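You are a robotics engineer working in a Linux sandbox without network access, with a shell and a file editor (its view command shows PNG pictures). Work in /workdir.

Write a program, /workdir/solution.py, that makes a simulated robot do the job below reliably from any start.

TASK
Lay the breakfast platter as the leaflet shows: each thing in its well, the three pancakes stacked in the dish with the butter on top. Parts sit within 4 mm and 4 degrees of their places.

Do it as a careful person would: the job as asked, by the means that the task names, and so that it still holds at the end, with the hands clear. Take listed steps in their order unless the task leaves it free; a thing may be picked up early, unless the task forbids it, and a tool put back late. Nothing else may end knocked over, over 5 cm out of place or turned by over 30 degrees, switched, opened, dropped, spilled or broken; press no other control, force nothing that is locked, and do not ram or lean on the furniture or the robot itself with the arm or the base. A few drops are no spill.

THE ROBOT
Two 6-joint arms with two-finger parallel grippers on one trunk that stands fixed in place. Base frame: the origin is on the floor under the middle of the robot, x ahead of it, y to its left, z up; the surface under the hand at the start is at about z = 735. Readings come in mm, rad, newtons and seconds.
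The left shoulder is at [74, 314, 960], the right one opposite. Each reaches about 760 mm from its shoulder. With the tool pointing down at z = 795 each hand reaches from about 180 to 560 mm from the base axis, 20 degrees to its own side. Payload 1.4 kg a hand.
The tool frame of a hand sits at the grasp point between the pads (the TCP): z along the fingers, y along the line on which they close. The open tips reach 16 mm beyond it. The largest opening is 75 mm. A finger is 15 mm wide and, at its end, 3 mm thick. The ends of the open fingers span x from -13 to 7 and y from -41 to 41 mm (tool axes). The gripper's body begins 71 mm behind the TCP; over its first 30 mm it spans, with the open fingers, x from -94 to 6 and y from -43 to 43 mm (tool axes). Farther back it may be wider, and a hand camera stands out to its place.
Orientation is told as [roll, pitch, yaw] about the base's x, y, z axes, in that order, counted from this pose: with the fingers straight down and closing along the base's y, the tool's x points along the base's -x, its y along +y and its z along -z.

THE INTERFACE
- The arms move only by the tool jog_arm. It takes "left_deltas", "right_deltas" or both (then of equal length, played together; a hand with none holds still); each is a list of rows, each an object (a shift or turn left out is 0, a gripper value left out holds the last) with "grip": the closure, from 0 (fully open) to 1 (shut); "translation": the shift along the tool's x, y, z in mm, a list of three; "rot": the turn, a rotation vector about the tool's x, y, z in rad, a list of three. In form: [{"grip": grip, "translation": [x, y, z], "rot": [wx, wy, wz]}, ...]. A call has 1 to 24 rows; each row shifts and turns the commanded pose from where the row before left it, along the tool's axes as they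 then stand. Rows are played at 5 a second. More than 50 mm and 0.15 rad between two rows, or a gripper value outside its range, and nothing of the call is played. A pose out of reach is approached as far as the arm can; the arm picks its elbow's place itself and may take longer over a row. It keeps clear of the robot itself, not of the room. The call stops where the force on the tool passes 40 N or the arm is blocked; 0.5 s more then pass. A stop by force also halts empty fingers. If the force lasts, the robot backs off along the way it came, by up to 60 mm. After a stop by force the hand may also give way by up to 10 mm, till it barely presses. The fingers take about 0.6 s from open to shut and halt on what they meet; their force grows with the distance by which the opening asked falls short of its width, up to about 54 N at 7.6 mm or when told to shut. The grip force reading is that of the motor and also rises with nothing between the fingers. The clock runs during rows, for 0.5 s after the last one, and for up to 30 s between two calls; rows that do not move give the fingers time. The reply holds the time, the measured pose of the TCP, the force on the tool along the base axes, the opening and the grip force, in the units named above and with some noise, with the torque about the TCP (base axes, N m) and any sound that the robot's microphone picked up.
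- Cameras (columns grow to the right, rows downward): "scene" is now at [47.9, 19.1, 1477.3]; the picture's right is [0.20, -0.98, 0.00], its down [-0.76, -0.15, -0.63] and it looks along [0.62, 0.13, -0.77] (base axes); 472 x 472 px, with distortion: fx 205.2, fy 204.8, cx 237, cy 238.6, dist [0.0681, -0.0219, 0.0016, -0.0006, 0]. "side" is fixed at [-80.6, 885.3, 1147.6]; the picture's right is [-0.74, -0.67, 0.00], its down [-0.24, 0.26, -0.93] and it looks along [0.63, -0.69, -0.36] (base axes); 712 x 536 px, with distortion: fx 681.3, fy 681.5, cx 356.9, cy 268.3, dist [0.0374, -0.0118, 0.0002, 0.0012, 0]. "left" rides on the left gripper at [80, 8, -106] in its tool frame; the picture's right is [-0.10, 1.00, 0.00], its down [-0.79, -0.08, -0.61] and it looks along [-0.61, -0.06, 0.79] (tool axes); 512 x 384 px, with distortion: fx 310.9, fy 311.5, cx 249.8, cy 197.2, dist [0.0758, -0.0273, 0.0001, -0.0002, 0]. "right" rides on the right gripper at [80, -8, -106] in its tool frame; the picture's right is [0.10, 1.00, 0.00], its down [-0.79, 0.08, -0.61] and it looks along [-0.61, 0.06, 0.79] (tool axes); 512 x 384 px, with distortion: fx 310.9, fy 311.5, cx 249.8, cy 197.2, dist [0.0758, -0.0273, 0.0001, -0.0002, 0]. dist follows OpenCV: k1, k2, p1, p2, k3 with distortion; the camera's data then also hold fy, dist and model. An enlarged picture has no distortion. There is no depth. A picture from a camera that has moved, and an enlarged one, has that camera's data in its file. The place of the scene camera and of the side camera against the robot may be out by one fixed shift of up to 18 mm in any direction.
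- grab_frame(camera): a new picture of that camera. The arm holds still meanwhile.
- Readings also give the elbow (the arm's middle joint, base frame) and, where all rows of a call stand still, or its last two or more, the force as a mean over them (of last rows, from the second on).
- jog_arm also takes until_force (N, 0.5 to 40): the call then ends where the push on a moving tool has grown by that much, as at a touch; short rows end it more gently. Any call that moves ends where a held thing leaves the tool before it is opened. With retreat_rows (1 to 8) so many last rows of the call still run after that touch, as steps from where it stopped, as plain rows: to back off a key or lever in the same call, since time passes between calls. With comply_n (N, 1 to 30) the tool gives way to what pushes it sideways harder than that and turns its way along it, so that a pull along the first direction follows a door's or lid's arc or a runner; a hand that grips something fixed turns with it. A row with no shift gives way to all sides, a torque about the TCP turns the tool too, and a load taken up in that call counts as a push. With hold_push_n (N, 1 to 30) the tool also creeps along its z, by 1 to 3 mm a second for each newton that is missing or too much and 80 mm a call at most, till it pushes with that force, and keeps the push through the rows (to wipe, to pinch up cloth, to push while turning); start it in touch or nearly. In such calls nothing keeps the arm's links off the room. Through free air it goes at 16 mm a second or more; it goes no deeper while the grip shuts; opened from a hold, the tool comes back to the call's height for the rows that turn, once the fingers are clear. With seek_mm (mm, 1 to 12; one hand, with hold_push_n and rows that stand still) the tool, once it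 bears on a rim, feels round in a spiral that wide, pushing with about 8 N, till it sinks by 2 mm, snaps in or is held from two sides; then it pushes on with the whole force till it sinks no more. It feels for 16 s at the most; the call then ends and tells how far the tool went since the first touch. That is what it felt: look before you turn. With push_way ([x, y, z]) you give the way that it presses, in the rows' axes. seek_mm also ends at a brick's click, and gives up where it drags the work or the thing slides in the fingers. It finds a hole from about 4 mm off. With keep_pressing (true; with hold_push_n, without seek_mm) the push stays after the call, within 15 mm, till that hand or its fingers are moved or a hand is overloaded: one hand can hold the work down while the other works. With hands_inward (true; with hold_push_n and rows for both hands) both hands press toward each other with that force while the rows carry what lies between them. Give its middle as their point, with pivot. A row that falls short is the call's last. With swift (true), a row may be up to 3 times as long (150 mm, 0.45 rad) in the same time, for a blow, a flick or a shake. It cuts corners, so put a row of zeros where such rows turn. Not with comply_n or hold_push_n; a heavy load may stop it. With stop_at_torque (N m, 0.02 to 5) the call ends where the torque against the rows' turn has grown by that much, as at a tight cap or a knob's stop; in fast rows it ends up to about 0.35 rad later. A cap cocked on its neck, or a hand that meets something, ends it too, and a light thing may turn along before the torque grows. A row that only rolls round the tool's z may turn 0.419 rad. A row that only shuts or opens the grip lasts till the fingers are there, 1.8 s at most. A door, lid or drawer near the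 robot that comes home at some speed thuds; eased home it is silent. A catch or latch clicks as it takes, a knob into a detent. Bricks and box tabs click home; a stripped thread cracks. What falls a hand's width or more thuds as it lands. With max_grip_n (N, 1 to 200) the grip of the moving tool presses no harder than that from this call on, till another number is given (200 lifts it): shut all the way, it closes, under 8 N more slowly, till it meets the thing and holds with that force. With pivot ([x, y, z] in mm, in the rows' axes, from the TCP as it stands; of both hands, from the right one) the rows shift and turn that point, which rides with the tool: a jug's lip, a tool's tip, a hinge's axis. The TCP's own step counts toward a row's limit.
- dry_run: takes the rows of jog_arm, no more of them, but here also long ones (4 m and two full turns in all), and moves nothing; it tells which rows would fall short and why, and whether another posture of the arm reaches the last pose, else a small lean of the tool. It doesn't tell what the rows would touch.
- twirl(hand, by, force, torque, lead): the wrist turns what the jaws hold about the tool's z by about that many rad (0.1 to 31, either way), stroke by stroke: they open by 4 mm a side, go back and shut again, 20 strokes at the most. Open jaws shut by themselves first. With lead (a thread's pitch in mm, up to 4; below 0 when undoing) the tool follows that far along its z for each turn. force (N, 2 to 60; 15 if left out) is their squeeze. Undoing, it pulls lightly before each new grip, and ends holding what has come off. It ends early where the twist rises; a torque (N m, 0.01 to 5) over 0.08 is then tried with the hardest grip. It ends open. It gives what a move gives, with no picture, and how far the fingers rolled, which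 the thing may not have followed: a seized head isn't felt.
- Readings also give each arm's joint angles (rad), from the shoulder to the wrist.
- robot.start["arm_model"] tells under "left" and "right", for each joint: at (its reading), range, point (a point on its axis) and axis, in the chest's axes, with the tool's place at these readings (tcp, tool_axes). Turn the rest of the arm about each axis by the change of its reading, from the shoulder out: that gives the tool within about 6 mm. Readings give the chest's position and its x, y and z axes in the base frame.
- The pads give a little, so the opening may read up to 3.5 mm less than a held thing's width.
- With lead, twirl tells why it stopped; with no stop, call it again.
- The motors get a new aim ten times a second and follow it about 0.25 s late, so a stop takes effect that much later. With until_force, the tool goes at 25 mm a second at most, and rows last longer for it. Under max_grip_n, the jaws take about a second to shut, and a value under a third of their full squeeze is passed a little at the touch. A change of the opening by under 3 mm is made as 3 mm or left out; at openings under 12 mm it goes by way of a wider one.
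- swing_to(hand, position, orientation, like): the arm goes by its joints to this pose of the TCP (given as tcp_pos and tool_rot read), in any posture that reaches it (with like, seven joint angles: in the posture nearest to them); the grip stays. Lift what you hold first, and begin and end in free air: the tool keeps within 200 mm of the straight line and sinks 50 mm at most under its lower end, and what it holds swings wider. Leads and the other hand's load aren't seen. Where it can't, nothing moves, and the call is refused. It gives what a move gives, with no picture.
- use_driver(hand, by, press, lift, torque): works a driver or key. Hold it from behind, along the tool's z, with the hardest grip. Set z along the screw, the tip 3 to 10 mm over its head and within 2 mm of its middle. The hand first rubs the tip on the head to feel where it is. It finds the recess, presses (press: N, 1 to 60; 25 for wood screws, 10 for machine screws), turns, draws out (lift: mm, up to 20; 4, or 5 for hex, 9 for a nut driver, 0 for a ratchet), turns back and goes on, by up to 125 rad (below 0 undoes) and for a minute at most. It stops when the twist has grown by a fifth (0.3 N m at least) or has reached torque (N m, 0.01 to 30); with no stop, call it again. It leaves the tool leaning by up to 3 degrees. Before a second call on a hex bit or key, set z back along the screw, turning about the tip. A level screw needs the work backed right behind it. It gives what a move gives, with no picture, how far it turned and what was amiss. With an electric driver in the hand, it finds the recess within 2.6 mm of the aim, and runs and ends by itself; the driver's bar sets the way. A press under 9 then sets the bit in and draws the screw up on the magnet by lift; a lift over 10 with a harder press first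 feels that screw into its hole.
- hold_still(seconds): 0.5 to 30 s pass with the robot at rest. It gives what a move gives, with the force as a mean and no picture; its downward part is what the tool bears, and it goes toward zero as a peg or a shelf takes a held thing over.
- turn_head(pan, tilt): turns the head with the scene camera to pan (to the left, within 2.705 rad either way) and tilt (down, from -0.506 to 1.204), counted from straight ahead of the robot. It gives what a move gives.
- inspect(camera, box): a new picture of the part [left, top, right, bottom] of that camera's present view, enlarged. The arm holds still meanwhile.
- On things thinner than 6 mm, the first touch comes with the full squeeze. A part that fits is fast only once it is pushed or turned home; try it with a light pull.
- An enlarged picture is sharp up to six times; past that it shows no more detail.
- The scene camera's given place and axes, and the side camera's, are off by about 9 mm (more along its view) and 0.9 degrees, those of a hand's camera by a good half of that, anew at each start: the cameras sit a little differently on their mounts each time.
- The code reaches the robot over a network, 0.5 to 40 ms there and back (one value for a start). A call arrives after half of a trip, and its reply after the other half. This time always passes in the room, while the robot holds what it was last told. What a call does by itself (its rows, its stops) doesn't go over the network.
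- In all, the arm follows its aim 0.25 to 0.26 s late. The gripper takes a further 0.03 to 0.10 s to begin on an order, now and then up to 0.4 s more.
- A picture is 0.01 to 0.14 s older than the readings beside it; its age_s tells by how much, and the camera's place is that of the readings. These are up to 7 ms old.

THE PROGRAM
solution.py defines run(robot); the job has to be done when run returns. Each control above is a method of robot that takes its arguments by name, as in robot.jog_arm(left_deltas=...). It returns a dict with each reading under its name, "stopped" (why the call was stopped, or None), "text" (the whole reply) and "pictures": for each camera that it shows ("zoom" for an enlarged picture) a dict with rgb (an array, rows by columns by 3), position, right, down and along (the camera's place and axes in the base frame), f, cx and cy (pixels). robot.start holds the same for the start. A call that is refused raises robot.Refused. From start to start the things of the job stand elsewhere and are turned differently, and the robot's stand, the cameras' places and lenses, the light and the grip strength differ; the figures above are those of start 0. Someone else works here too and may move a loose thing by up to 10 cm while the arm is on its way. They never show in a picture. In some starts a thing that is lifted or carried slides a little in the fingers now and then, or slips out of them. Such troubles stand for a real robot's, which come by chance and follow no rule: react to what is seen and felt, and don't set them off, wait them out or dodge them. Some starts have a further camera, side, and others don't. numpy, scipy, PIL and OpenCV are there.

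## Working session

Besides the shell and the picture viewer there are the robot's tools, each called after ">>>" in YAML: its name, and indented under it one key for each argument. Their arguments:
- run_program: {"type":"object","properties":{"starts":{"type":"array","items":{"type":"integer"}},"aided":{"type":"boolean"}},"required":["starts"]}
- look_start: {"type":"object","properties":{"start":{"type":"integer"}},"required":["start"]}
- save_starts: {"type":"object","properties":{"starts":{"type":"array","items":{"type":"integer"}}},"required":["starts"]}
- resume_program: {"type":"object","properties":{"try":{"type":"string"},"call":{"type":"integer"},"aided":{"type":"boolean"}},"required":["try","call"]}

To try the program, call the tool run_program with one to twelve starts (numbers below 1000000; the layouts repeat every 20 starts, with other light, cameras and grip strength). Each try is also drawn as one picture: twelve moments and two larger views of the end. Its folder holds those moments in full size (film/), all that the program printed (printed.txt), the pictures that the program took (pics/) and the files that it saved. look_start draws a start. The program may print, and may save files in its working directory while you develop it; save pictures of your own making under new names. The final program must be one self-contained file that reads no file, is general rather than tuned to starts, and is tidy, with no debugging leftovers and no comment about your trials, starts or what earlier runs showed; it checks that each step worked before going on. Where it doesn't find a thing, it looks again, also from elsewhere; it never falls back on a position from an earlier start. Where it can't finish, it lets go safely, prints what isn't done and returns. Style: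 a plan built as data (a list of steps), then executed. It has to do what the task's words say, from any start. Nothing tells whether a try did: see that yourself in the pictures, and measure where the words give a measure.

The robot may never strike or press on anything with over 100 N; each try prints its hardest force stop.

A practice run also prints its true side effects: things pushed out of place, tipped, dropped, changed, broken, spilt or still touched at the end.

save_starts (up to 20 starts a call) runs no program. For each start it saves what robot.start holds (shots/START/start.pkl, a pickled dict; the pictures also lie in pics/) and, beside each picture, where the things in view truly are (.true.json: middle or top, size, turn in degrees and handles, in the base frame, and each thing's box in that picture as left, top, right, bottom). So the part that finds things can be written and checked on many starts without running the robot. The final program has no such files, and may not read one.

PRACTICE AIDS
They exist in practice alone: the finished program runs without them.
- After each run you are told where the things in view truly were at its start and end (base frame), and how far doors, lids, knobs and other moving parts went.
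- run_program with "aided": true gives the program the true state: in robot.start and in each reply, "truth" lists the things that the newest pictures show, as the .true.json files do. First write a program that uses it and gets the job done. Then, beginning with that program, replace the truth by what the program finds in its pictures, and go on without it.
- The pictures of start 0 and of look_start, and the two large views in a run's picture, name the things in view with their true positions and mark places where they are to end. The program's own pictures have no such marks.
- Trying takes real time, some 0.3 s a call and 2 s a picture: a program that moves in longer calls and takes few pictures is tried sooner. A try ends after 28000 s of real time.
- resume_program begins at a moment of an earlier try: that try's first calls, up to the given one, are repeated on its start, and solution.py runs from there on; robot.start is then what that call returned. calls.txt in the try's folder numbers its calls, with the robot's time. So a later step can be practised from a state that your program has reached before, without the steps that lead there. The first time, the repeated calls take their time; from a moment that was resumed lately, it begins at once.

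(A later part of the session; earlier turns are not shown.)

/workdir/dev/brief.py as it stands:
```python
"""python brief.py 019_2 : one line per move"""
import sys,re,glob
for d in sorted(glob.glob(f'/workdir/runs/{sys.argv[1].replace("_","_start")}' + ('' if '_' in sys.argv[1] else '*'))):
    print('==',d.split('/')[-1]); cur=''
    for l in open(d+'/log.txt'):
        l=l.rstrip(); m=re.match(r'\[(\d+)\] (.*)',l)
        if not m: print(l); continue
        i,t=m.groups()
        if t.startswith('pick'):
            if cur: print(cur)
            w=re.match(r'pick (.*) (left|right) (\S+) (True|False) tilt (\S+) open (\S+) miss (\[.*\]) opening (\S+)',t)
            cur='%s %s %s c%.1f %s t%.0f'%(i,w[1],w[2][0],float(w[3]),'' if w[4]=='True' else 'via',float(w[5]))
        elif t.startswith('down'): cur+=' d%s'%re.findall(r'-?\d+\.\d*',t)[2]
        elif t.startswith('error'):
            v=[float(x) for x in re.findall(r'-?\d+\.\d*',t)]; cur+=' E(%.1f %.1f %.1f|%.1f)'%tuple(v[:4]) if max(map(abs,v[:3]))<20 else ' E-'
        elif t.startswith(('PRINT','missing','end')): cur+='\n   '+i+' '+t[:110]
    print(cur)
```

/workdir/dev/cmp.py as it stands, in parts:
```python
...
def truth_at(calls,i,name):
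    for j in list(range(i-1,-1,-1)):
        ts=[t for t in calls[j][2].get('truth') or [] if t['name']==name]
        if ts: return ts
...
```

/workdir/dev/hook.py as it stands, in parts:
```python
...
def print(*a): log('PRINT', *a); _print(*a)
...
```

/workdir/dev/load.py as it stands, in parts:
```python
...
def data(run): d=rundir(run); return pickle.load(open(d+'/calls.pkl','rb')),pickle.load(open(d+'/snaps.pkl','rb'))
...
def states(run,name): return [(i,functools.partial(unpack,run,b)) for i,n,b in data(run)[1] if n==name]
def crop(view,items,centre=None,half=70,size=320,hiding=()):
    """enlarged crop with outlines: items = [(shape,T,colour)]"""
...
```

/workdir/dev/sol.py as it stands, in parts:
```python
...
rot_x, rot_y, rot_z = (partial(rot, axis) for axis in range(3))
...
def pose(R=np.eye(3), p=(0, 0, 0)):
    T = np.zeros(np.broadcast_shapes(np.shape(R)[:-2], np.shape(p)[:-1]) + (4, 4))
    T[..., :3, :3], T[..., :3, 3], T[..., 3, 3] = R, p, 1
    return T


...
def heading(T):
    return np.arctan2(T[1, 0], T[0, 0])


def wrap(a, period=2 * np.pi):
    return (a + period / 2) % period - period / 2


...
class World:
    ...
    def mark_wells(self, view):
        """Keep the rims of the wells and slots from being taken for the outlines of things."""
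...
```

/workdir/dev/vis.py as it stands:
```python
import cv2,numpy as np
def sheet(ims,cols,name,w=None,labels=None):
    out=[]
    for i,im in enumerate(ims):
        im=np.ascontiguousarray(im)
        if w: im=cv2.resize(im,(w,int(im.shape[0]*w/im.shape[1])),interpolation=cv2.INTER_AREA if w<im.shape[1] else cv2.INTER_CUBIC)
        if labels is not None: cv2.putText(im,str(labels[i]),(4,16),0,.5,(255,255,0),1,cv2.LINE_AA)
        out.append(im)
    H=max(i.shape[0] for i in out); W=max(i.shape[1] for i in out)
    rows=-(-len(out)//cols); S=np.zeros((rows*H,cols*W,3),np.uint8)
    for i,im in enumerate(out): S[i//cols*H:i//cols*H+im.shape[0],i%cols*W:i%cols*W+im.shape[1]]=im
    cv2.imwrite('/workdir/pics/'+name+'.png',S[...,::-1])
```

>>> run_program:
  starts: [0,4,5,7,9,13,15,2]
  aided: true

```text
start 0: the program ran to its end; ended at 1329 s after 618 calls; force stops 0; side effects: none; picture: runs/024_start0/film.png
truly, at the start (base frame, mm): breakfast platter middle [465.0, 125.0, 742.0], turned -90.0 degrees; blue pancake dish middle [618.0, 548.0, 755.0], turned -99.0 degrees; mini pancake middle [324.0, 535.0, 755.0], turned -53.0 degrees; mini pancake middle [404.0, 396.0, 755.0], turned 53.0 degrees; mini pancake middle [305.0, 440.0, 755.0], turned -10.0 degrees; butter cube middle [603.0, 435.0, 750.0], turned 167.0 degrees; white egg cup middle [497.0, 367.0, 762.0], turned 127.0 degrees; boiled egg middle [613.0, 310.0, 755.0], turned 69.0 degrees; blue coffee cup middle [596.0, -161.0, 772.0], turned 1.0 degrees; corked syrup cruet middle [678.0, -250.0, 756.0], turned 97.0 degrees; white jam pot middle [515.0, -293.0, 763.0], turned -93.0 degrees; jam pot lid middle [369.0, -317.0, 756.0], turned -123.0 degrees; rolled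 red napkin middle [391.0, -112.0, 759.0], turned -93.0 degrees; dessert fork middle [388.0, -172.0, 751.0], turned -91.0 degrees; egg spoon middle [385.0, -228.0, 751.0], turned -95.0 degrees; green prep board middle [449.0, -202.0, 739.0], turned -93.0 degrees
truly, at the end (base frame, mm): breakfast platter middle [465.0, 125.0, 742.0], turned -90.0 degrees; blue pancake dish middle [618.0, 548.0, 755.0], turned -99.0 degrees; mini pancake middle [324.0, 535.0, 755.0], turned -53.0 degrees; mini pancake middle [404.0, 396.0, 755.0], turned 53.0 degrees; mini pancake middle [305.0, 440.0, 755.0], turned -10.0 degrees; butter cube middle [603.0, 435.0, 750.0], turned 167.0 degrees; white egg cup middle [526.0, -10.0, 764.0], turned 47.0 degrees; boiled egg middle [526.0, -10.0, 801.0], turned 94.0 degrees; blue coffee cup middle [404.0, -26.0, 774.0], turned -82.0 degrees; corked syrup cruet middle [538.0, 83.0, 790.0], turned 83.0 degrees; white jam pot middle [538.0, 165.0, 765.0], turned 25.0 degrees; jam pot lid middle [539.0, 165.0, 792.0], turned -18.0 degrees; rolled red napkin middle [444.0, 272.0, 762.0], turned -90.0 degrees; dessert fork middle [436.0, 218.0, 753.0], turned -90.0 degrees; egg spoon middle [435.0, 36.0, 753.0], turned -90.0 degrees; green prep board middle [445.0, 453.0, 746.0], turned -90.0 degrees
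dish: no way to move the dish
spoon: the spoon does not stay put in the fingers
spoon: the spoon cannot be put there the way it is held
spoon: the spoon cannot be put there the way it is held
spoon: the spoon cannot be put there the way it is held
dish: no way to move the dish
dish: no way to move the dish
Not in its place: dish, pancake, pancake, pancake, butter

start 4: the program ran to its end; ended at 1515 s after 704 calls; force stops 0; side effects: none; picture: runs/024_start4/film.png
truly, at the start (base frame, mm): breakfast platter middle [365.0, 75.0, 742.0], turned -90.0 degrees; blue pancake dish middle [433.0, 445.0, 756.0], turned -90.0 degrees; mini pancake middle [311.0, 506.0, 755.0], turned 139.0 degrees; mini pancake middle [300.0, 385.0, 755.0], turned -20.0 degrees; mini pancake middle [198.0, 413.0, 755.0], turned -3.0 degrees; butter cube middle [195.0, 308.0, 750.0], turned -170.0 degrees; white egg cup middle [380.0, 305.0, 762.0], turned -102.0 degrees; boiled egg middle [299.0, 272.0, 767.0], turned 45.0 degrees; blue coffee cup middle [454.0, -164.0, 772.0], turned -21.0 degrees; corked syrup cruet middle [580.0, -318.0, 756.0], turned -79.0 degrees; white jam pot middle [404.0, -386.0, 761.0], turned -141.0 degrees; jam pot lid middle [309.0, -307.0, 756.0], turned 40.0 degrees; rolled red napkin middle [306.0, -175.0, 759.0], turned -98.0 degrees; dessert fork middle [274.0, -234.0, 751.0], turned -85.0 degrees; egg spoon middle [211.0, -399.0, 751.0], turned 176.0 degrees; green prep board middle [338.0, -259.0, 739.0], turned -87.0 degrees
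truly, at the end (base frame, mm): breakfast platter middle [365.0, 75.0, 742.0], turned -90.0 degrees; blue pancake dish middle [324.0, 76.0, 758.0], turned -84.0 degrees; mini pancake middle [326.0, 76.0, 811.0], turned 128.0 degrees; mini pancake middle [325.0, 75.0, 763.0], turned 104.0 degrees; mini pancake middle [326.0, 76.0, 787.0], turned 29.0 degrees; butter cube middle [324.0, 75.0, 830.0], turned 91.0 degrees; white egg cup middle [427.0, -59.0, 764.0], turned -29.0 degrees; boiled egg middle [427.0, -59.0, 800.0], turned 177.0 degrees; blue coffee cup middle [302.0, -76.0, 774.0], turned -90.0 degrees; corked syrup cruet middle [438.0, 33.0, 790.0], turned -177.0 degrees; white jam pot middle [438.0, 115.0, 765.0], turned -10.0 degrees; jam pot lid middle [437.0, 115.0, 792.0], turned 155.0 degrees; rolled red napkin middle [343.0, 221.0, 762.0], turned -90.0 degrees; dessert fork middle [337.0, 167.0, 753.0], turned -90.0 degrees; egg spoon middle [327.0, -12.0, 756.0], turned -91.0 degrees; green prep board middle [345.0, 403.0, 746.0], turned -90.0 degrees
spoon: no way to move the spoon
spoon: no way to move the spoon
spoon: no way to move the spoon
Not in its place: spoon

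start 5: the program ran to its end; ended at 1651 s after 780 calls; force stops 0; side effects: none; picture: runs/024_start5/film.png
truly, at the start (base frame, mm): breakfast platter middle [515.0, 25.0, 742.0], turned -90.0 degrees; blue pancake dish middle [644.0, 439.0, 756.0], turned -55.0 degrees; mini pancake middle [345.0, 310.0, 755.0], turned -172.0 degrees; mini pancake middle [567.0, 245.0, 755.0], turned -91.0 degrees; mini pancake middle [381.0, 440.0, 755.0], turned -166.0 degrees; butter cube middle [321.0, 398.0, 747.0], turned 91.0 degrees; white egg cup middle [484.0, 250.0, 762.0], turned 180.0 degrees; boiled egg middle [375.0, 215.0, 762.0], turned -36.0 degrees; blue coffee cup middle [615.0, -246.0, 772.0], turned -157.0 degrees; corked syrup cruet middle [718.0, -431.0, 756.0], turned 91.0 degrees; white jam pot middle [551.0, -341.0, 763.0], turned -140.0 degrees; jam pot lid middle [447.0, -412.0, 756.0], turned -11.0 degrees; rolled red napkin middle [425.0, -213.0, 759.0], turned -89.0 degrees; dessert fork middle [456.0, -270.0, 751.0], turned 78.0 degrees; egg spoon middle [340.0, -364.0, 751.0], turned 173.0 degrees; green prep board middle [488.0, -300.0, 739.0], turned -89.0 degrees
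truly, at the end (base frame, mm): breakfast platter middle [515.0, 25.0, 742.0], turned -90.0 degrees; blue pancake dish middle [474.0, 25.0, 758.0], turned -142.0 degrees; mini pancake middle [477.0, 24.0, 763.0], turned -48.0 degrees; mini pancake middle [474.0, 24.0, 811.0], turned 154.0 degrees; mini pancake middle [475.0, 25.0, 787.0], turned 136.0 degrees; butter cube middle [474.0, 24.0, 830.0], turned 180.0 degrees; white egg cup middle [576.0, -110.0, 764.0], turned 50.0 degrees; boiled egg middle [576.0, -110.0, 801.0], turned -34.0 degrees; blue coffee cup middle [452.0, -126.0, 774.0], turned -90.0 degrees; corked syrup cruet middle [588.0, -16.0, 790.0], turned -49.0 degrees; white jam pot middle [588.0, 66.0, 765.0], turned -110.0 degrees; jam pot lid middle [588.0, 66.0, 792.0], turned 45.0 degrees; rolled red napkin middle [493.0, 172.0, 762.0], turned 90.0 degrees; dessert fork middle [485.0, 118.0, 753.0], turned -90.0 degrees; egg spoon middle [486.0, -64.0, 753.0], turned -90.0 degrees; green prep board middle [495.0, 353.0, 746.0], turned -90.0 degrees
pancake: the left arm stopped: stopped in row 20 (left hand): the held thing left the tool; the commanded pose is now the measured one
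spoon: the spoon does not stay put in the fingers
fork: the fork cannot be put there the way it is held
fork: the fork cannot be put there the way it is held
The platter is laid.

start 7: the program ran to its end; ended at 2318 s after 925 calls; force stops 0; side effects: none; picture: runs/024_start7/film.png
truly, at the start (base frame, mm): breakfast platter middle [365.0, 75.0, 742.0], turned -90.0 degrees; blue pancake dish middle [459.0, 502.0, 756.0], turned 63.0 degrees; mini pancake middle [316.0, 481.0, 755.0], turned -90.0 degrees; mini pancake middle [317.0, 357.0, 755.0], turned 16.0 degrees; mini pancake middle [225.0, 447.0, 755.0], turned 175.0 degrees; butter cube middle [183.0, 286.0, 747.0], turned -173.0 degrees; white egg cup middle [387.0, 323.0, 762.0], turned -90.0 degrees; boiled egg middle [486.0, 265.0, 758.0], turned 165.0 degrees; blue coffee cup middle [472.0, -213.0, 772.0], turned -85.0 degrees; corked syrup cruet middle [446.0, -371.0, 788.0], turned 130.0 degrees; white jam pot middle [410.0, -297.0, 763.0], turned -180.0 degrees; jam pot lid middle [342.0, -377.0, 755.0], turned -116.0 degrees; rolled red napkin middle [344.0, -157.0, 759.0], turned 76.0 degrees; dessert fork middle [291.0, -221.0, 751.0], turned -91.0 degrees; egg spoon middle [238.0, -319.0, 751.0], turned 24.0 degrees; wooden crank knob middle [460.0, -540.0, 753.0], turned -90.0 degrees
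truly, at the end (base frame, mm): breakfast platter middle [365.0, 75.0, 742.0], turned -90.0 degrees; blue pancake dish middle [324.0, 76.0, 758.0], turned 44.0 degrees; mini pancake middle [326.0, 77.0, 811.0], turned -100.0 degrees; mini pancake middle [325.0, 77.0, 763.0], turned 13.0 degrees; mini pancake middle [324.0, 75.0, 787.0], turned 151.0 degrees; butter cube middle [326.0, 74.0, 830.0], turned -90.0 degrees; white egg cup middle [427.0, -58.0, 764.0], turned -177.0 degrees; boiled egg middle [427.0, -58.0, 800.0], turned 120.0 degrees; blue coffee cup middle [308.0, -66.0, 786.0], turned -137.0 degrees; corked syrup cruet middle [438.0, 33.0, 790.0], turned 29.0 degrees; white jam pot middle [439.0, 115.0, 765.0], turned -100.0 degrees; jam pot lid middle [439.0, 114.0, 792.0], turned 19.0 degrees; rolled red napkin middle [343.0, 223.0, 762.0], turned 90.0 degrees; dessert fork middle [336.0, 168.0, 753.0], turned -90.0 degrees; egg spoon middle [340.0, -12.0, 753.0], turned -90.0 degrees; green prep board middle [354.0, 407.0, 746.0], turned -90.0 degrees
butter: the fingers did not get down around the butter
butter: the fingers did not get down around the butter
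butter: the fingers did not get down around the butter
egg: no steady view of the egg
egg: no way to move the egg
cup: the cup does not get over its place
cup: the cup does not get over its place
cup: no way to move the cup
spoon: no way to move the spoon
fork: no way to move the egg
egg: no steady view of the egg
egg: no steady view of the egg
cup: no way to move the cup
spoon: no way to move the spoon
fork: the fork cannot be put there the way it is held
cup: no way to move the cup
spoon: no way to move the spoon
Not in its place: cup, spoon

start 9: the program ran to its end; ended at 1341 s after 607 calls; force stops 0; side effects: none; picture: runs/024_start9/film.png
truly, at the start (base frame, mm): breakfast platter middle [406.0, -32.0, 742.0], turned -91.0 degrees; blue pancake dish middle [480.0, 434.0, 755.0], turned -152.0 degrees; mini pancake middle [351.0, 377.0, 755.0], turned -89.0 degrees; mini pancake middle [345.0, 231.0, 755.0], turned 123.0 degrees; mini pancake middle [263.0, 362.0, 755.0], turned 51.0 degrees; butter cube middle [251.0, 203.0, 750.0], turned -27.0 degrees; white egg cup middle [535.0, 195.0, 762.0], turned -97.0 degrees; boiled egg middle [436.0, 276.0, 770.0], turned -176.0 degrees; blue coffee cup middle [511.0, -291.0, 772.0], turned -121.0 degrees; corked syrup cruet middle [626.0, -416.0, 756.0], turned -89.0 degrees; white jam pot middle [488.0, -394.0, 763.0], turned 174.0 degrees; jam pot lid middle [399.0, -456.0, 756.0], turned 157.0 degrees; rolled red napkin middle [336.0, -263.0, 759.0], turned -91.0 degrees; dessert fork middle [335.0, -323.0, 751.0], turned -89.0 degrees; egg spoon middle [334.0, -379.0, 751.0], turned -93.0 degrees; green prep board middle [397.0, -352.0, 739.0], turned -91.0 degrees
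truly, at the end (base frame, mm): breakfast platter middle [406.0, -32.0, 742.0], turned -91.0 degrees; blue pancake dish middle [366.0, -33.0, 758.0], turned 37.0 degrees; mini pancake middle [366.0, -33.0, 811.0], turned -29.0 degrees; mini pancake middle [367.0, -33.0, 763.0], turned 134.0 degrees; mini pancake middle [365.0, -33.0, 787.0], turned 100.0 degrees; butter cube middle [364.0, -31.0, 830.0], turned -91.0 degrees; white egg cup middle [466.0, -167.0, 764.0], turned -40.0 degrees; boiled egg middle [466.0, -167.0, 800.0], turned 80.0 degrees; blue coffee cup middle [341.0, -183.0, 774.0], turned -90.0 degrees; corked syrup cruet middle [479.0, -73.0, 790.0], turned 113.0 degrees; white jam pot middle [480.0, 7.0, 765.0], turned -4.0 degrees; jam pot lid middle [479.0, 6.0, 792.0], turned -1.0 degrees; rolled red napkin middle [386.0, 112.0, 761.0], turned -91.0 degrees; dessert fork middle [378.0, 60.0, 753.0], turned -91.0 degrees; egg spoon middle [377.0, -118.0, 753.0], turned -90.0 degrees; green prep board middle [397.0, -352.0, 739.0], turned -91.0 degrees
The platter is laid.

start 13: the program ran to its end; ended at 1649 s after 765 calls; force stops 0; side effects: none; picture: runs/024_start13/film.png
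truly, at the start (base frame, mm): breakfast platter middle [515.0, 75.0, 742.0], turned -90.0 degrees; blue pancake dish middle [666.0, 456.0, 756.0], turned 16.0 degrees; mini pancake middle [483.0, 461.0, 755.0], turned -79.0 degrees; mini pancake middle [437.0, 305.0, 755.0], turned -103.0 degrees; mini pancake middle [392.0, 470.0, 755.0], turned 164.0 degrees; butter cube middle [463.0, 531.0, 747.0], turned -90.0 degrees; white egg cup middle [514.0, 365.0, 762.0], turned 17.0 degrees; boiled egg middle [652.0, 206.0, 754.0], turned 25.0 degrees; blue coffee cup middle [601.0, -186.0, 772.0], turned -117.0 degrees; corked syrup cruet middle [397.0, -347.0, 788.0], turned 85.0 degrees; white jam pot middle [671.0, -367.0, 760.0], turned -15.0 degrees; jam pot lid middle [494.0, -362.0, 756.0], turned 20.0 degrees; rolled red napkin middle [425.0, -170.0, 759.0], turned -87.0 degrees; dessert fork middle [428.0, -230.0, 751.0], turned -85.0 degrees; egg spoon middle [430.0, -286.0, 751.0], turned -89.0 degrees; green prep board middle [495.0, 403.0, 746.0], turned -90.0 degrees
truly, at the end (base frame, mm): breakfast platter middle [515.0, 75.0, 742.0], turned -90.0 degrees; blue pancake dish middle [476.0, 75.0, 758.0], turned 13.0 degrees; mini pancake middle [476.0, 75.0, 787.0], turned 28.0 degrees; mini pancake middle [475.0, 75.0, 763.0], turned -105.0 degrees; mini pancake middle [477.0, 75.0, 811.0], turned -51.0 degrees; butter cube middle [476.0, 75.0, 830.0], turned 90.0 degrees; white egg cup middle [576.0, -60.0, 764.0], turned 61.0 degrees; boiled egg middle [576.0, -60.0, 801.0], turned -46.0 degrees; blue coffee cup middle [452.0, -76.0, 774.0], turned -91.0 degrees; corked syrup cruet middle [588.0, 32.0, 790.0], turned -149.0 degrees; white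 jam pot middle [588.0, 115.0, 765.0], turned -12.0 degrees; jam pot lid middle [588.0, 115.0, 792.0], turned 128.0 degrees; rolled red napkin middle [493.0, 221.0, 761.0], turned -90.0 degrees; dessert fork middle [486.0, 169.0, 753.0], turned -90.0 degrees; egg spoon middle [487.0, -12.0, 753.0], turned -90.0 degrees; green prep board middle [495.0, 403.0, 746.0], turned -90.0 degrees
spoon: the spoon cannot be put there the way it is held
spoon: the spoon cannot be put there the way it is held
spoon: the spoon cannot be put there the way it is held
spoon: the spoon cannot be put there the way it is held
The platter is laid.

start 15: the program ran to its end; ended at 1493 s after 700 calls; force stops 0; side effects: none; picture: runs/024_start15/film.png
truly, at the start (base frame, mm): breakfast platter middle [353.0, -29.0, 742.0], turned -92.0 degrees; blue pancake dish middle [471.0, 422.0, 756.0], turned -134.0 degrees; mini pancake middle [308.0, 374.0, 755.0], turned -92.0 degrees; mini pancake middle [298.0, 283.0, 755.0], turned -22.0 degrees; mini pancake middle [195.0, 197.0, 755.0], turned 88.0 degrees; butter cube middle [235.0, 428.0, 749.0], turned 44.0 degrees; white egg cup middle [387.0, 281.0, 762.0], turned 37.0 degrees; boiled egg middle [275.0, 174.0, 767.0], turned -107.0 degrees; blue coffee cup middle [456.0, -301.0, 772.0], turned -122.0 degrees; corked syrup cruet middle [570.0, -398.0, 756.0], turned -96.0 degrees; white jam pot middle [426.0, -420.0, 763.0], turned -175.0 degrees; jam pot lid middle [227.0, -457.0, 756.0], turned -113.0 degrees; rolled red napkin middle [282.0, -270.0, 759.0], turned -92.0 degrees; dessert fork middle [280.0, -330.0, 751.0], turned -90.0 degrees; egg spoon middle [278.0, -386.0, 751.0], turned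 -94.0 degrees; green prep board middle [341.0, -360.0, 739.0], turned -92.0 degrees
truly, at the end (base frame, mm): breakfast platter middle [353.0, -29.0, 742.0], turned -92.0 degrees; blue pancake dish middle [312.0, -27.0, 758.0], turned -175.0 degrees; mini pancake middle [312.0, -27.0, 787.0], turned -94.0 degrees; mini pancake middle [312.0, -27.0, 763.0], turned 92.0 degrees; mini pancake middle [311.0, -26.0, 811.0], turned 54.0 degrees; butter cube middle [312.0, -26.0, 830.0], turned -2.0 degrees; white egg cup middle [410.0, -166.0, 764.0], turned -124.0 degrees; boiled egg middle [410.0, -166.0, 801.0], turned 132.0 degrees; blue coffee cup middle [285.0, -178.0, 774.0], turned -91.0 degrees; corked syrup cruet middle [424.0, -74.0, 790.0], turned -111.0 degrees; white jam pot middle [427.0, 7.0, 765.0], turned -23.0 degrees; jam pot lid middle [427.0, 6.0, 792.0], turned -20.0 degrees; rolled red napkin middle [338.0, 116.0, 761.0], turned -93.0 degrees; dessert fork middle [327.0, 63.0, 753.0], turned -92.0 degrees; egg spoon middle [321.0, -117.0, 753.0], turned -92.0 degrees; green prep board middle [341.0, -360.0, 739.0], turned -92.0 degrees
pancake: the left arm stopped: stopped in row 12 (left hand): the held thing left the tool; the commanded pose is now the measured one
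pancake: no way to move the pancake
pot: the right arm stopped: stopped in row 7 (right hand): the held thing left the tool; the commanded pose is now the measured one
spoon: the right arm stopped: stopped in row 6 (right hand): the held thing left the tool; the commanded pose is now the measured one
The platter is laid.

start 2: the program ran to its end; ended at 1386 s after 647 calls; force stops 0; side effects: none; picture: runs/024_start2/film.png
truly, at the start (base frame, mm): breakfast platter middle [413.0, 66.0, 742.0], turned -90.0 degrees; blue pancake dish middle [489.0, 510.0, 756.0], turned 67.0 degrees; mini pancake middle [357.0, 477.0, 755.0], turned -90.0 degrees; mini pancake middle [350.0, 385.0, 755.0], turned -20.0 degrees; mini pancake middle [261.0, 503.0, 755.0], turned 27.0 degrees; butter cube middle [270.0, 368.0, 750.0], turned -80.0 degrees; white egg cup middle [458.0, 344.0, 762.0], turned -178.0 degrees; boiled egg middle [580.0, 197.0, 755.0], turned -79.0 degrees; blue coffee cup middle [511.0, -196.0, 772.0], turned 175.0 degrees; corked syrup cruet middle [469.0, -281.0, 788.0], turned -21.0 degrees; white jam pot middle [542.0, -358.0, 763.0], turned 86.0 degrees; jam pot lid middle [304.0, -361.0, 756.0], turned -66.0 degrees; rolled red napkin middle [297.0, -175.0, 759.0], turned -94.0 degrees; dessert fork middle [327.0, -227.0, 751.0], turned -88.0 degrees; egg spoon middle [327.0, -283.0, 751.0], turned -92.0 degrees; green prep board middle [395.0, 403.0, 746.0], turned -90.0 degrees
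truly, at the end (base frame, mm): breakfast platter middle [413.0, 66.0, 742.0], turned -90.0 degrees; blue pancake dish middle [372.0, 67.0, 758.0], turned 64.0 degrees; mini pancake middle [374.0, 66.0, 787.0], turned -84.0 degrees; mini pancake middle [374.0, 66.0, 763.0], turned -6.0 degrees; mini pancake middle [373.0, 66.0, 811.0], turned 32.0 degrees; butter cube middle [374.0, 67.0, 830.0], turned 89.0 degrees; white egg cup middle [476.0, -67.0, 764.0], turned 153.0 degrees; boiled egg middle [476.0, -67.0, 800.0], turned -144.0 degrees; blue coffee cup middle [350.0, -85.0, 774.0], turned -90.0 degrees; corked syrup cruet middle [487.0, 23.0, 790.0], turned 32.0 degrees; white jam pot middle [486.0, 106.0, 765.0], turned -166.0 degrees; jam pot lid middle [485.0, 106.0, 792.0], turned 64.0 degrees; rolled red napkin middle [391.0, 213.0, 762.0], turned 90.0 degrees; dessert fork middle [383.0, 160.0, 753.0], turned -89.0 degrees; egg spoon middle [386.0, -22.0, 753.0], turned -90.0 degrees; green prep board middle [395.0, 403.0, 746.0], turned -90.0 degrees
cup: the cup cannot be put there the way it is held
cup: the cup cannot be put there the way it is held
cup: the cup cannot be put there the way it is held
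cup: the cup cannot be put there the way it is held
The platter is laid.
```

```bash
cd /workdir/dev; python judge.py 024; python brief.py 024_0; python brief.py 024_4
```

```text
024_start0 618 BAD cube 366.4/y-13 spoon 2.2/t3 fork 1.0 dish 465.0/t8 pancake 422.3 pancake 273.7 pancake 341.7 napkin 1.6 eggcup 1.0 pot 1.0 cup 1.5/y8 cruet 1.0 lid 0.2 egg 1.1/t2
024_start13 765 OK spoon 1.0 fork 1.4 dish 1.1 napkin 2.0 pancake 0.0 eggcup 1.0 pot 1.0 cup 1.5/y-1 pancake 1.0 cruet 1.4 lid 1.0 egg 1.1/t1 pancake 2.0 cube 1.1
024_start15 700 OK spoon 1.4 fork 2.3 dish 1.3 napkin 1.6/y-1 pancake 1.2 eggcup 0.3 pot 1.9 cup 1.5/y1 pancake 1.2 cruet 1.6 lid 2.8 egg 0.6/t3 pancake 2.6 cube 1.9
024_start2 647 OK spoon 1.0 fork 2.2/y1 dish 1.5 napkin 2.3 pancake 1.0 eggcup 2.2 pot 1.0 cup 1.5 pancake 1.0 cruet 1.0 lid 2.0 egg 2.3/t1 pancake 0.0 cube 1.5/y-1
024_start4 704 BAD fork 1.0 spoon 10.5/y-1/t16 dish 1.5 napkin 2.1 pancake 0.0 eggcup 1.0 pot 1.0 cup 1.5 pancake 1.4 cruet 1.0 lid 2.0 egg 1.1/t1 pancake 1.4 cube 1.1/y1
024_start5 780 OK spoon 1.4 fork 2.0 dish 1.1 napkin 2.3/t3 pancake 2.2 eggcup 1.0 pot 1.4 cup 1.5 pancake 0.0 cruet 1.4 lid 1.4 egg 1.1/t2 pancake 1.4 cube 1.5
024_start7 925 BAD spoon 3.2 fork 1.0 dish 1.5 napkin 2.9 pancake 2.0 eggcup 2.0 pot 0.0 cup 15.5/y-47/t84 pancake 1.0 cruet 1.0 lid 1.0 egg 2.1/t2 pancake 2.2 cube 1.5
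024_start9 607 OK spoon 1.6/y1 fork 2.2 dish 1.8 napkin 3.5/t5 pancake 2.0 eggcup 1.1 pot 0.7 cup 2.2/y1 pancake 2.0 cruet 2.3 lid 1.8 egg 1.2 pancake 1.7 cube 2.1
== 024_start0

   62 PRINT dish: no way to move the dish
73 egg cup l c0.0  t28 d-0.4 E(-0.9 0.9 0.2|0.3)
110 cruet r c9.6 via t36 d-0.4 E-
133 cruet l c3.3  t48 d-1.3 E(-1.0 0.1 -0.1|0.3)
163 pot r c2.0 via t0 d-0.2 E-
189 pot l c-1.1  t8 d-0.6 E(-1.0 -0.0 -0.1|0.2)
222 egg l c7.4 via t20 d1.6 E(-0.3 2.5 -0.3|28.1)
256 egg r c1.6  t38 d-1.3 E(-1.3 0.2 0.6|3.4) E(-1.0 0.2 0.8|2.2)
291 lid r c2.1 via t1 d-0.2 E-
317 lid l c-0.9  t7 d-1.1 E(-0.3 -0.2 0.3|0.5)
345 cup r c0.7  t21 d-0.7 E(-1.4 -0.3 0.3|30.5)
369 cup r c-0.4  t0 d-0.3 E(-0.6 -1.0 0.3|22.3)
393 cup r c-0.9  t0 d-0.9 E(-0.9 -0.8 0.3|9.3) E(-1.0 -0.7 0.2|1.7)
430 napkin l c-0.2  t24 d-1. E(-0.5 0.7 0.9|0.1)
454 spoon r c6.0 via t0 d0.1 E-
471 spoon r c3.0  t36
   486 PRINT spoon: the spoon does not stay put in the fingers
   487 PRINT spoon: the spoon cannot be put there the way it is held E-
505 spoon r c6.0 via t0 d0.3 E-
526 spoon l c3.0  t36 d-1.1 E(-3.1 0.8 0.9|3.6)
553 spoon l c4.5  t41
   556 PRINT spoon: the spoon cannot be put there the way it is held
   557 PRINT spoon: the spoon cannot be put there the way it is held E(-2.7 -1.8 0.1|2.8)
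585 fork l c1.2  t36 d1.2 E(-1.4 0.1 0.0|0.3)
   606 PRINT dish: no way to move the dish
   612 PRINT dish: no way to move the dish
   618 PRINT Not in its place: dish, pancake, pancake, pancake, butter
   618 end real 1901
== 024_start4
78 dish l c0.2  t6 d-1. E(-1.2 0.3 0.2|0.2)
105 pancake l c-1.1  t0 d-0.4 E(0.2 -1.0 -0.0|0.0)
133 pancake l c0.8  t37 d0.1 E(0.3 0.1 -0.1|0.0)
158 pancake l c-1.1  t0 d0.2 E(1.3 -0.6 -0.0|0.0)
183 butter l c4.0  t15 d0.4 E(-0.5 0.3 0.2|0.6)
209 egg cup l c-0.7  t14 d-0.7 E(-0.9 0.7 0.1|0.2)
244 cruet r c7.7 via t15 d0.8 E-
274 cruet l c3.6  t48 d-1.9 E(-1.0 0.2 -0.2|0.1)
304 pot r c-0.2  t9 d-5.4 d-6.1 d-6.3 d-6.3 d-6.5 d-6.9 d-6. d-7.1 d-6.6 d-6.6 E(-0.1 0.3 2.4|7.5)
407 pot l c-0.9  t6 d-1.2 E(-1.1 0.4 -0.1|0.1)
440 egg l c-0.8  t9 d-1.2 E(0.2 0.7 0.4|0.7)
473 lid r c0.2  t28 d-0.7 E(-1.6 -0.5 0.3|0.1)
506 cup r c-0.8  t7 d-1.5 E(-1.0 -0.9 0.3|0.3)
533 napkin l c2.4  t24 d-0.6 E(-1.9 0.3 0.6|0.3)
562 spoon r c16.1 via t21 d-0. E-
585 spoon r c5.8  t8 d-1.3 E(-2.4 -0.0 3.5|7.0)
616 spoon l c12.3  t15 d-0. E(-10.4 1.5 3.6|12.6)
   636 PRINT spoon: no way to move the spoon
646 fork r c4.8 via t0 d0.3 E-
666 fork r c1.8  t20 d0.1 E(-0.1 0.4 -0.0|1.1)
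   692 PRINT spoon: no way to move the spoon
   698 PRINT spoon: no way to move the spoon
   704 PRINT Not in its place: spoon
   704 end real 2219
```

```bash
cd /workdir/dev; for s in 7 5 13 15 2 9; do python brief.py 024_$s; done | cut -c1-170
```

```text
== 024_start7
84 dish l c0.2  t6 d-1.6 E(-1.2 0.4 0.2|0.2)
108 pancake l c-1.0  t1 d0.4 E(-0.8 1.7 -0.0|0.0)
138 pancake l c-0.9  t8 d-0.5 E(-0.4 0.0 0.2|0.0)
162 pancake l c-1.1  t1 d-0.7 E(1.6 1.7 -0.1|0.0)
   214 PRINT butter: the fingers did not get down around the butter
   227 PRINT butter: the fingers did not get down around the butter
   240 PRINT butter: the fingers did not get down around the butter
251 butter l c11.2  t25 d-0.7 E(1.0 -1.2 0.4|0.4)
277 egg cup l c-0.7  t14 d-0.6 E(-0.6 1.3 0.3|0.2)
306 cruet r c-0.8  t14 d-1.1 E(-1.3 -0.4 0.1|0.1)
345 pot r c0.6  t27 d-2.6 E(-0.4 -0.0 -0.0|0.1)
   405 PRINT egg: no steady view of the egg
   435 PRINT egg: no way to move the egg
446 lid r c-0.1  t9 d-0.8 E(-0.9 -1.2 0.3|0.1)
478 cup r c-1.1  t0 d-0.8 E(0.0 -1.3 0.2|166.7)
508 cup r c-0.6  t0 d-15.9
   551 PRINT cup: the cup does not get over its place
   571 PRINT cup: the cup does not get over its place E(5.7 4.0 7.5|160.1)
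   589 PRINT cup: no way to move the cup
604 napkin l c0.5  t27 d-0.9 E(-1.9 0.7 0.6|0.3)
629 spoon r c11.6 via t5 d-1.6 E-
648 spoon r c8.4  t9 d-1.3 E(2.9 -0.1 0.0|0.7)
   666 PRINT spoon: no way to move the spoon
   668 PRINT fork: no way to move the egg
   728 PRINT egg: no steady view of the egg
   751 PRINT egg: no steady view of the egg
797 egg l c3.6  t21 d-1.6 E(0.1 1.0 0.2|0.6)
   818 PRINT cup: no way to move the cup
   820 PRINT spoon: no way to move the spoon
831 fork r c5.3 via t0 d0.3 E-
857 fork r c2.3  t20
   865 PRINT fork: the fork cannot be put there the way it is held d0.3 E-
890 fork r c3.7  t28 d0.4 E(-0.8 -0.7 0.0|0.2)
   919 PRINT cup: no way to move the cup
   919 PRINT spoon: no way to move the spoon
   925 PRINT Not in its place: cup, spoon
   925 end real 3207
== 024_start5
77 dish l c0.9  t17 d-2.3 E(-1.2 0.1 0.2|0.1)
112 pancake l c-0.2  t9
   114 PRINT pancake: the left arm stopped: stopped in row 20 (left hand): the held thing left the tool; the commande
124 pancake l c-0.8  t9 d-1.1 E(1.7 -0.5 0.2|0.0)
156 pancake l c-0.8  t7 d0. E(0.1 0.7 -0.1|0.1)
191 pancake l c-0.9  t4 d-0.2 E(-1.3 -0.0 0.4|0.0)
220 butter l c0.6  t8 d-0.9 E(-0.6 -0.7 0.3|0.4)
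249 egg cup l c3.0 via t0 d-0.1 E-
271 egg cup r c0.0  t28 d-1. E(-1.0 0.5 0.3|0.2)
301 cruet r c14.9 via t50 d0.3 E-
325 cruet l c4.6  t41 d-5. d-0.9 E(-1.7 0.1 0.4|0.5)
360 pot r c3.9 via t7 d-0.6 E-
388 pot l c0.6  t35 d-0.7 E(-0.5 -0.1 -0.3|0.2)
426 egg r c1.7  t36 d-1.8 E(-0.9 0.7 0.3|2.2)
457 lid r c3.6 via t1 d-1. E-
478 lid l c0.6  t35 d-0.3 E(-1.1 1.5 -0.1|0.2)
503 cup r c0.6  t35 d-1. E(-1.3 -0.8 0.1|26.3) E(-1.5 -0.4 0.3|0.3)
531 napkin r c3.6 via t8 d-0.5 E-
556 napkin l c2.3 via t15 d-0.8 E-
581 napkin l c-1.1  t4 d-1.4 E(-1.7 0.3 0.8|0.2)
608 spoon r c4.5  t32
   624 PRINT spoon: the spoon does not stay put in the fingers d-0.8 E-
647 spoon r c6.1 via t1 d0.1 E-
668 spoon r c3.0  t36 d-0.1 E(-0.8 -0.4 0.1|0.5)
697 fork r c2.9 via t1 d-0. E-
720 fork l c-0.2  t4
   732 PRINT fork: the fork cannot be put there the way it is held
   733 PRINT fork: the fork cannot be put there the way it is held E-
754 fork l c0.2  t8 d0.7 E(-2.3 0.5 -0.2|0.1)
   780 PRINT The platter is laid.
   780 end real 2291
== 024_start13
79 dish l c2.2  t35 d-0.8 E(1.1 0.5 0.1|0.2)
105 pancake l c-1.1  t0 d0.2 E(0.3 0.1 -0.2|0.1)
133 pancake l c-1.1  t1 d-0.5 E(1.6 -0.1 0.1|0.0)
158 pancake l c-1.0  t0 d-0.7 E(1.1 0.3 0.2|0.0)
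186 butter l c-0.3  t4 d-0.4 E(0.4 -0.1 0.4|0.6)
216 egg cup l c2.2  t42 d-2.9 E(-0.4 0.1 0.4|0.2)
244 cruet r c2.0  t42 d-0.7 E(-0.9 -0.4 -0.1|0.2)
280 pot r c7.6 via t34 d-0.7 E-
303 pot l c0.3  t28 d-0.4 E(-1.2 -0.3 -0.1|0.1)
342 egg l c23.9 via t35 d-1. E-
370 egg l c8.9 via t11 d0.3 E(-0.1 -3.0 -0.7|50.6)
399 egg r c2.5  t21 d-2.3 E(1.5 0.3 0.4|3.9)
431 egg r c0.6  t31 d-2. E(-0.9 0.4 0.9|2.1)
471 lid r c3.0 via t0 d-0.1 E-
498 lid l c-0.0  t28 d-2.6 E(-0.8 0.3 0.1|0.3)
520 cup r c0.5  t28 d-0.6 E(-1.5 -0.5 0.2|0.6)
551 napkin l c3.3  t40 d-1.7 E(1.8 0.6 3.2|2.3)
591 napkin l c-1.1  t2 d-0.9 E(-2.0 0.6 0.4|0.3)
615 spoon r c3.3  t28
   622 PRINT spoon: the spoon cannot be put there the way it is held
   623 PRINT spoon: the spoon cannot be put there the way it is held E-
642 spoon r c6.3 via t0 d-0.3 E-
663 spoon r c3.3  t28
   670 PRINT spoon: the spoon cannot be put there the way it is held
   671 PRINT spoon: the spoon cannot be put there the way it is held E-
693 spoon l c3.9  t28 d-0.1 E(0.7 0.8 0.2|0.1)
716 fork r c3.4 via t0 d-0.6 E-
740 fork l c0.6  t20 d0.9 E(-1.6 0.7 -0.1|0.1)
   765 PRINT The platter is laid.
   765 end real 2232
== 024_start15
81 dish l c0.2  t3 d-2.1 E(-0.8 0.9 0.1|0.1)
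106 pancake l c5.3  t17
   108 PRINT pancake: the left arm stopped: stopped in row 12 (left hand): the held thing left the tool; the commande
119 pancake l c-1.1  t0 d0.3 E(-0.5 1.1 0.2|0.0)
143 pancake l c-1.1  t0 d-0.1 E(-1.0 0.9 -0.1|0.0)
   168 PRINT pancake: no way to move the pancake
179 egg cup l c0.7  t35 d-0.3 E(0.2 0.6 0.2|0.0)
216 cruet r c8.1 via t16 d-0.6 E-
249 cruet l c3.9  t48 d-1.4 E(-0.5 -0.3 -0.0|0.3)
277 pot r c-1.0  t1
   279 PRINT pot: the right arm stopped: stopped in row 7 (right hand): the held thing left the tool; the commanded p
297 pot r c-1.0  t1 d-0.5 E(-0.8 -1.0 0.0|0.3)
337 egg l c3.4  t13 d-2.3 E(-0.1 -0.0 0.8|3.9) E(-0.4 0.5 0.4|2.2)
374 lid r c-0.9  t6 d-1.3 E(-0.7 -1.8 0.2|0.1)
414 cup r c-1.2  t0 d-0.5 E(-0.6 -1.0 0.4|5.3)
437 cup r c-1.2  t0 d-1.1 E(-0.3 -1.0 0.4|9.0)
464 cup r c-1.2  t0 d-1.1 E(-1.1 -0.8 0.4|10.6) E(-1.2 -0.7 0.4|0.7)
495 napkin r c2.8  t8 d-0.8 E(0.0 -0.6 0.1|0.2)
523 spoon r c11.8 via t12 d0.6 E-
541 spoon r c8.5  t12
   543 PRINT spoon: the right arm stopped: stopped in row 6 (right hand): the held thing left the tool; the commanded
561 spoon r c13.0  t8 d-5.7 d-5.3 d-5.6 d-5.7 d-5.4 d-5.4 d-1. E(-0.8 -0.5 0.1|0.6)
614 fork r c1.8  t16 d-0.1 E(-1.0 -1.2 -0.2|0.7)
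648 pancake r c8.6  t11 d0.8 E(-1.5 2.1 -0.1|0.0)
676 butter l c0.9  t23 d0.3 E(-0.7 2.1 0.7|0.3)
   700 PRINT The platter is laid.
   700 end real 2107
== 024_start2
81 dish l c0.3  t6 d-1.1 E(-0.6 0.8 0.3|0.2)
106 pancake l c-1.1  t1 d0.1 E(1.3 0.2 -0.1|0.0)
133 pancake l c-1.1  t0 d0.3 E(0.3 0.2 0.0|0.0)
156 pancake l c-0.9  t2 d-0.8 E(0.6 0.4 -0.0|0.0)
181 butter l c-1.2  t0 d0.7 E(1.4 1.0 0.2|0.6)
207 egg cup l c0.0  t28 d-0.8 E(-0.7 1.2 0.2|0.3)
241 cruet r c-0.3  t21 d-0.1 E(0.0 -1.0 0.1|0.2)
277 pot r c1.4  t31 d-5.6 d-5.3 d-6.3 d-1.4 E(-1.0 -0.6 -0.1|0.1)
341 egg l c9.3 via t16 d0.9 E(-0.1 -3.5 -2.3|76.6)
372 egg r c2.5  t27 d-1.5 E(-0.1 1.2 0.5|2.0)
403 lid r c0.7  t35 d-0.7 E(-1.8 -0.6 0.1|0.2)
433 cup r c-0.9  t7
   437 PRINT cup: the cup cannot be put there the way it is held
   438 PRINT cup: the cup cannot be put there the way it is held E-
459 cup r c-0.9  t7
   463 PRINT cup: the cup cannot be put there the way it is held
   464 PRINT cup: the cup cannot be put there the way it is held E-
483 cup r c-0.4  t14 d-0.9 E(-1.1 -0.9 0.2|9.4) E(-1.2 -0.7 0.3|0.3)
519 napkin l c3.9 via t0 d-1.3 E-
541 napkin l c-1.2  t0 d-1.2 E(-1.9 0.2 0.7|0.3)
569 spoon r c8.4  t7 d-0.4 E(0.7 -0.3 0.1|0.1)
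595 fork r c3.3 via t0 d0.6 E-
621 fork l c0.3  t8 d0.8 E(-1.8 0.8 -0.1|0.6)
   647 PRINT The platter is laid.
   647 end real 1994
== 024_start9
74 dish l c-0.4  t1 d-2.4 E(0.7 -1.0 0.1|0.1)
102 pancake l c-1.1  t0 d-1. E(1.8 -1.1 0.1|0.1)
127 pancake l c-1.1  t0 d-1. E(3.5 -3.4 -0.3|0.0)
155 pancake r c-1.1  t0 d0.6 E(-0.2 -1.2 -0.4|0.0)
179 pancake l c-1.0  t0 d-0.1 E(0.4 -1.1 0.1|0.0)
207 butter l c0.1  t4 d0.2 E(4.4 -2.4 0.3|0.5)
242 butter r c-1.2  t0 d1.4 E(-1.3 1.6 -0.3|0.1)
269 egg cup l c2.2  t42 d-1.3 E(0.2 0.8 0.1|0.3)
299 cruet r c8.9 via t36 d-0.9 E-
323 cruet l c3.3  t40 d-0.2 E(-0.4 1.2 -0.3|0.1)
351 pot r c-0.7  t7 d-0.4 E(0.1 0.0 -0.0|0.1)
393 egg l c2.0  t40 d-1.3 E(-0.5 1.0 0.1|1.7)
426 lid r c-1.1  t7 d-5.7 d-1.1 E(-0.6 -0.6 0.2|0.3)
458 cup r c-1.2  t0 d-0.6 E(-1.1 -1.1 0.2|0.6)
481 napkin r c-0.1  t20 d-1.8 E(-0.9 -1.1 0.4|0.5)
512 spoon r c6.0 via t0 d0.8 E-
536 spoon l c1.7  t8 d-0.2 E(-0.1 1.6 0.0|0.4)
569 fork r c0.1  t0 d-4.2 d-0.4 E(-1.2 -0.8 0.1|0.8)
   607 PRINT The platter is laid.
   607 end real 1919
```

```bash
cd /workdir/dev; cat > cu1.py <<'EOF'
from load import *
from cmp import local_truth,truth_at
ims=[];labels=[]
for run in sys.argv[1:]:
    calls=data(run)[0][1]
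    for i,f in sorted(states(run,'measure')+states(run,'measure_held'),key=lambda x:x[0]):
        job,a=f(); w=job.world; held=isinstance(a[0],Arm); thing=a[0].load if held else a[0]; view=a[1]
        if thing.kind!='cup': continue
        for v in thing.views: w.mark_wells(v)
        before=thing.pose
        try: (job.measure_held if held else job.measure)(*a)
        except Trouble as e: print(run,i,e); continue
        t=truth_at(calls,i,'blue coffee cup')[0]; P=truth_at(calls,i,'breakfast platter')[0]
        ty=t['yaw']-P['yaw']-90
        y=lambda T: np.degrees(wrap(heading(T)-heading(w.platter)-np.radians(ty)))
        print(run,i,'held' if held else 'meas','n%d'%len(thing.views),'true yaw %d tilt %d'%(ty,t['tilt']),'err before %.1f after %.1f'%(y(before),y(thing.pose)))
        if abs(y(thing.pose))>4 and len(ims)<20:
            Tt=thing.pose@pose(rot_z(-np.radians(y(thing.pose))))
            ims.append(crop(view,[(thing.shape,Tt,(0,255,0)),(thing.shape,thing.pose,(255,0,0))],half=62,size=320)); labels.append(f'{run} {i} {"H" if held else ""}')
vis.sheet(ims,5,'cu1',labels=labels)
EOF
python cu1.py 024_0 024_7 024_15 024_5 024_2
```

```text
024_0 339 meas n2 true yaw 1 tilt 0 err before -8.9 after -0.2
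024_0 348 held n0 true yaw -90 tilt 1 err before 0.0 after 0.0
024_0 350 held n0 true yaw -90 tilt 0 err before -0.3 after -0.3
024_0 356 meas n1 true yaw -90 tilt 0 err before -0.4 after -41.8
024_0 359 meas n2 true yaw -90 tilt 0 err before -41.8 after -30.5
024_0 361 meas n3 true yaw -90 tilt 0 err before -30.5 after 7.8
024_0 372 held n0 true yaw -97 tilt 0 err before 7.7 after 7.6
024_0 374 held n0 true yaw -98 tilt 0 err before 8.2 after 8.2
024_0 382 meas n1 true yaw -98 tilt 0 err before 8.1 after -14.2
024_0 385 meas n2 true yaw -98 tilt 0 err before -14.2 after -14.3
024_0 388 meas n3 true yaw -98 tilt 0 err before -14.3 after -7.6
024_0 396 held n0 true yaw -82 tilt 0 err before -8.6 after -8.9
024_0 398 held n0 true yaw -82 tilt 0 err before -8.1 after -8.5
024_0 405 meas n1 true yaw -82 tilt 0 err before -8.3 after -0.0
024_0 408 meas n2 true yaw -82 tilt 0 err before -0.0 after -17.3
024_0 411 meas n3 true yaw -82 tilt 0 err before -17.3 after -9.7
024_7 468 meas n2 true yaw -85 tilt 0 err before 0.9 after 0.5
024_7 481 held n0 true yaw -90 tilt 0 err before 0.1 after -0.3
024_7 483 held n0 true yaw -90 tilt 0 err before 0.1 after -0.1
024_7 494 meas n1 true yaw -90 tilt 0 err before -0.2 after -0.5
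024_7 499 meas n2 true yaw -90 tilt 0 err before -0.5 after -166.7
024_7 503 meas n3 true yaw -90 tilt 0 err before -166.7 after -8.5
024_7 511 held n0 true yaw -79 tilt 8 err before -10.9 after -11.0
024_7 513 held n0 true yaw -79 tilt 3 err before -10.9 after -12.5
024_7 515 held n0 true yaw -79 tilt 13 err before -11.5 after -11.9
024_7 517 held n0 true yaw -78 tilt 2 err before -12.1 after -12.2
024_7 554 held n0 true yaw -86 tilt 6 err before -12.9 after -12.4
024_7 578 meas n1 true yaw -136 tilt 84 err before 35.9 after -47.9
024_7 581 meas n1 true yaw -136 tilt 84 err before -47.9 after 39.9
024_7 584 meas n1 true yaw -136 tilt 84 err before 39.9 after -40.7
024_7 587 meas n2 true yaw -136 tilt 84 err before -40.7 after 1.7
024_7 589 meas n3 true yaw -136 tilt 84 err before 1.7 after 54.1
024_15 402 meas n2 true yaw -120 tilt 0 err before 0.4 after -0.1
024_15 417 held n0 true yaw -86 tilt 1 err before -4.0 after -3.7
024_15 419 held n0 true yaw -86 tilt 0 err before -4.3 after -4.0
024_15 426 meas n1 true yaw -86 tilt 0 err before -3.9 after -8.8
024_15 429 meas n2 true yaw -86 tilt 0 err before -8.8 after -9.3
024_15 432 meas n3 true yaw -86 tilt 0 err before -9.3 after -9.5
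024_15 440 held n0 true yaw -81 tilt 0 err before -9.2 after -9.1
024_15 442 held n0 true yaw -81 tilt 0 err before -9.0 after -9.0
024_15 451 meas n1 true yaw -80 tilt 0 err before -9.9 after -1.0
024_15 454 meas n2 true yaw -80 tilt 0 err before -1.0 after -1.0
024_15 457 meas n3 true yaw -80 tilt 0 err before -1.0 after -1.0
024_15 467 held n0 true yaw -89 tilt 0 err before -0.9 after -0.7
024_15 469 held n0 true yaw -90 tilt 0 err before -0.3 after -0.2
024_15 481 meas n1 true yaw -89 tilt 0 err before 0.0 after 9.7
024_15 484 meas n2 true yaw -89 tilt 0 err before 9.7 after 9.6
024_15 487 meas n3 true yaw -89 tilt 0 err before 9.6 after -0.3
024_5 496 meas n2 true yaw -157 tilt 0 err before -0.2 after -0.2
024_5 506 held n0 true yaw -90 tilt 1 err before -0.4 after -0.4
024_5 508 held n0 true yaw -90 tilt 0 err before -0.1 after 0.1
024_5 515 meas n1 true yaw -90 tilt 0 err before -0.2 after 0.0
024_5 518 meas n2 true yaw -90 tilt 0 err before 0.0 after -26.3
024_5 521 meas n3 true yaw -90 tilt 0 err before -26.3 after 0.3
024_2 426 meas n2 true yaw 175 tilt 0 err before 7.9 after -0.6
024_2 437 held n0 true yaw -93 tilt 3 err before 2.8 after 1.4
024_2 446 meas n1 true yaw 171 tilt 0 err before 0.8 after -1.2
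024_2 449 meas n2 true yaw 171 tilt 0 err before -1.2 after -1.3
024_2 452 meas n3 true yaw 171 tilt 0 err before -1.3 after -1.2
024_2 463 held n0 true yaw -88 tilt 1 err before -1.8 after -0.6
024_2 472 meas n1 true yaw 171 tilt 0 err before -0.2 after -0.3
024_2 475 meas n2 true yaw 171 tilt 0 err before -0.3 after -0.4
024_2 478 meas n3 true yaw 171 tilt 0 err before -0.4 after -0.1
024_2 487 held n0 true yaw -90 tilt 0 err before 0.0 after 0.4
024_2 489 held n0 true yaw -90 tilt 0 err before -0.1 after 0.1
024_2 496 meas n1 true yaw -90 tilt 0 err before 0.2 after -0.2
024_2 499 meas n2 true yaw -90 tilt 0 err before -0.2 after -9.4
024_2 502 meas n3 true yaw -90 tilt 0 err before -9.4 after -0.3
```

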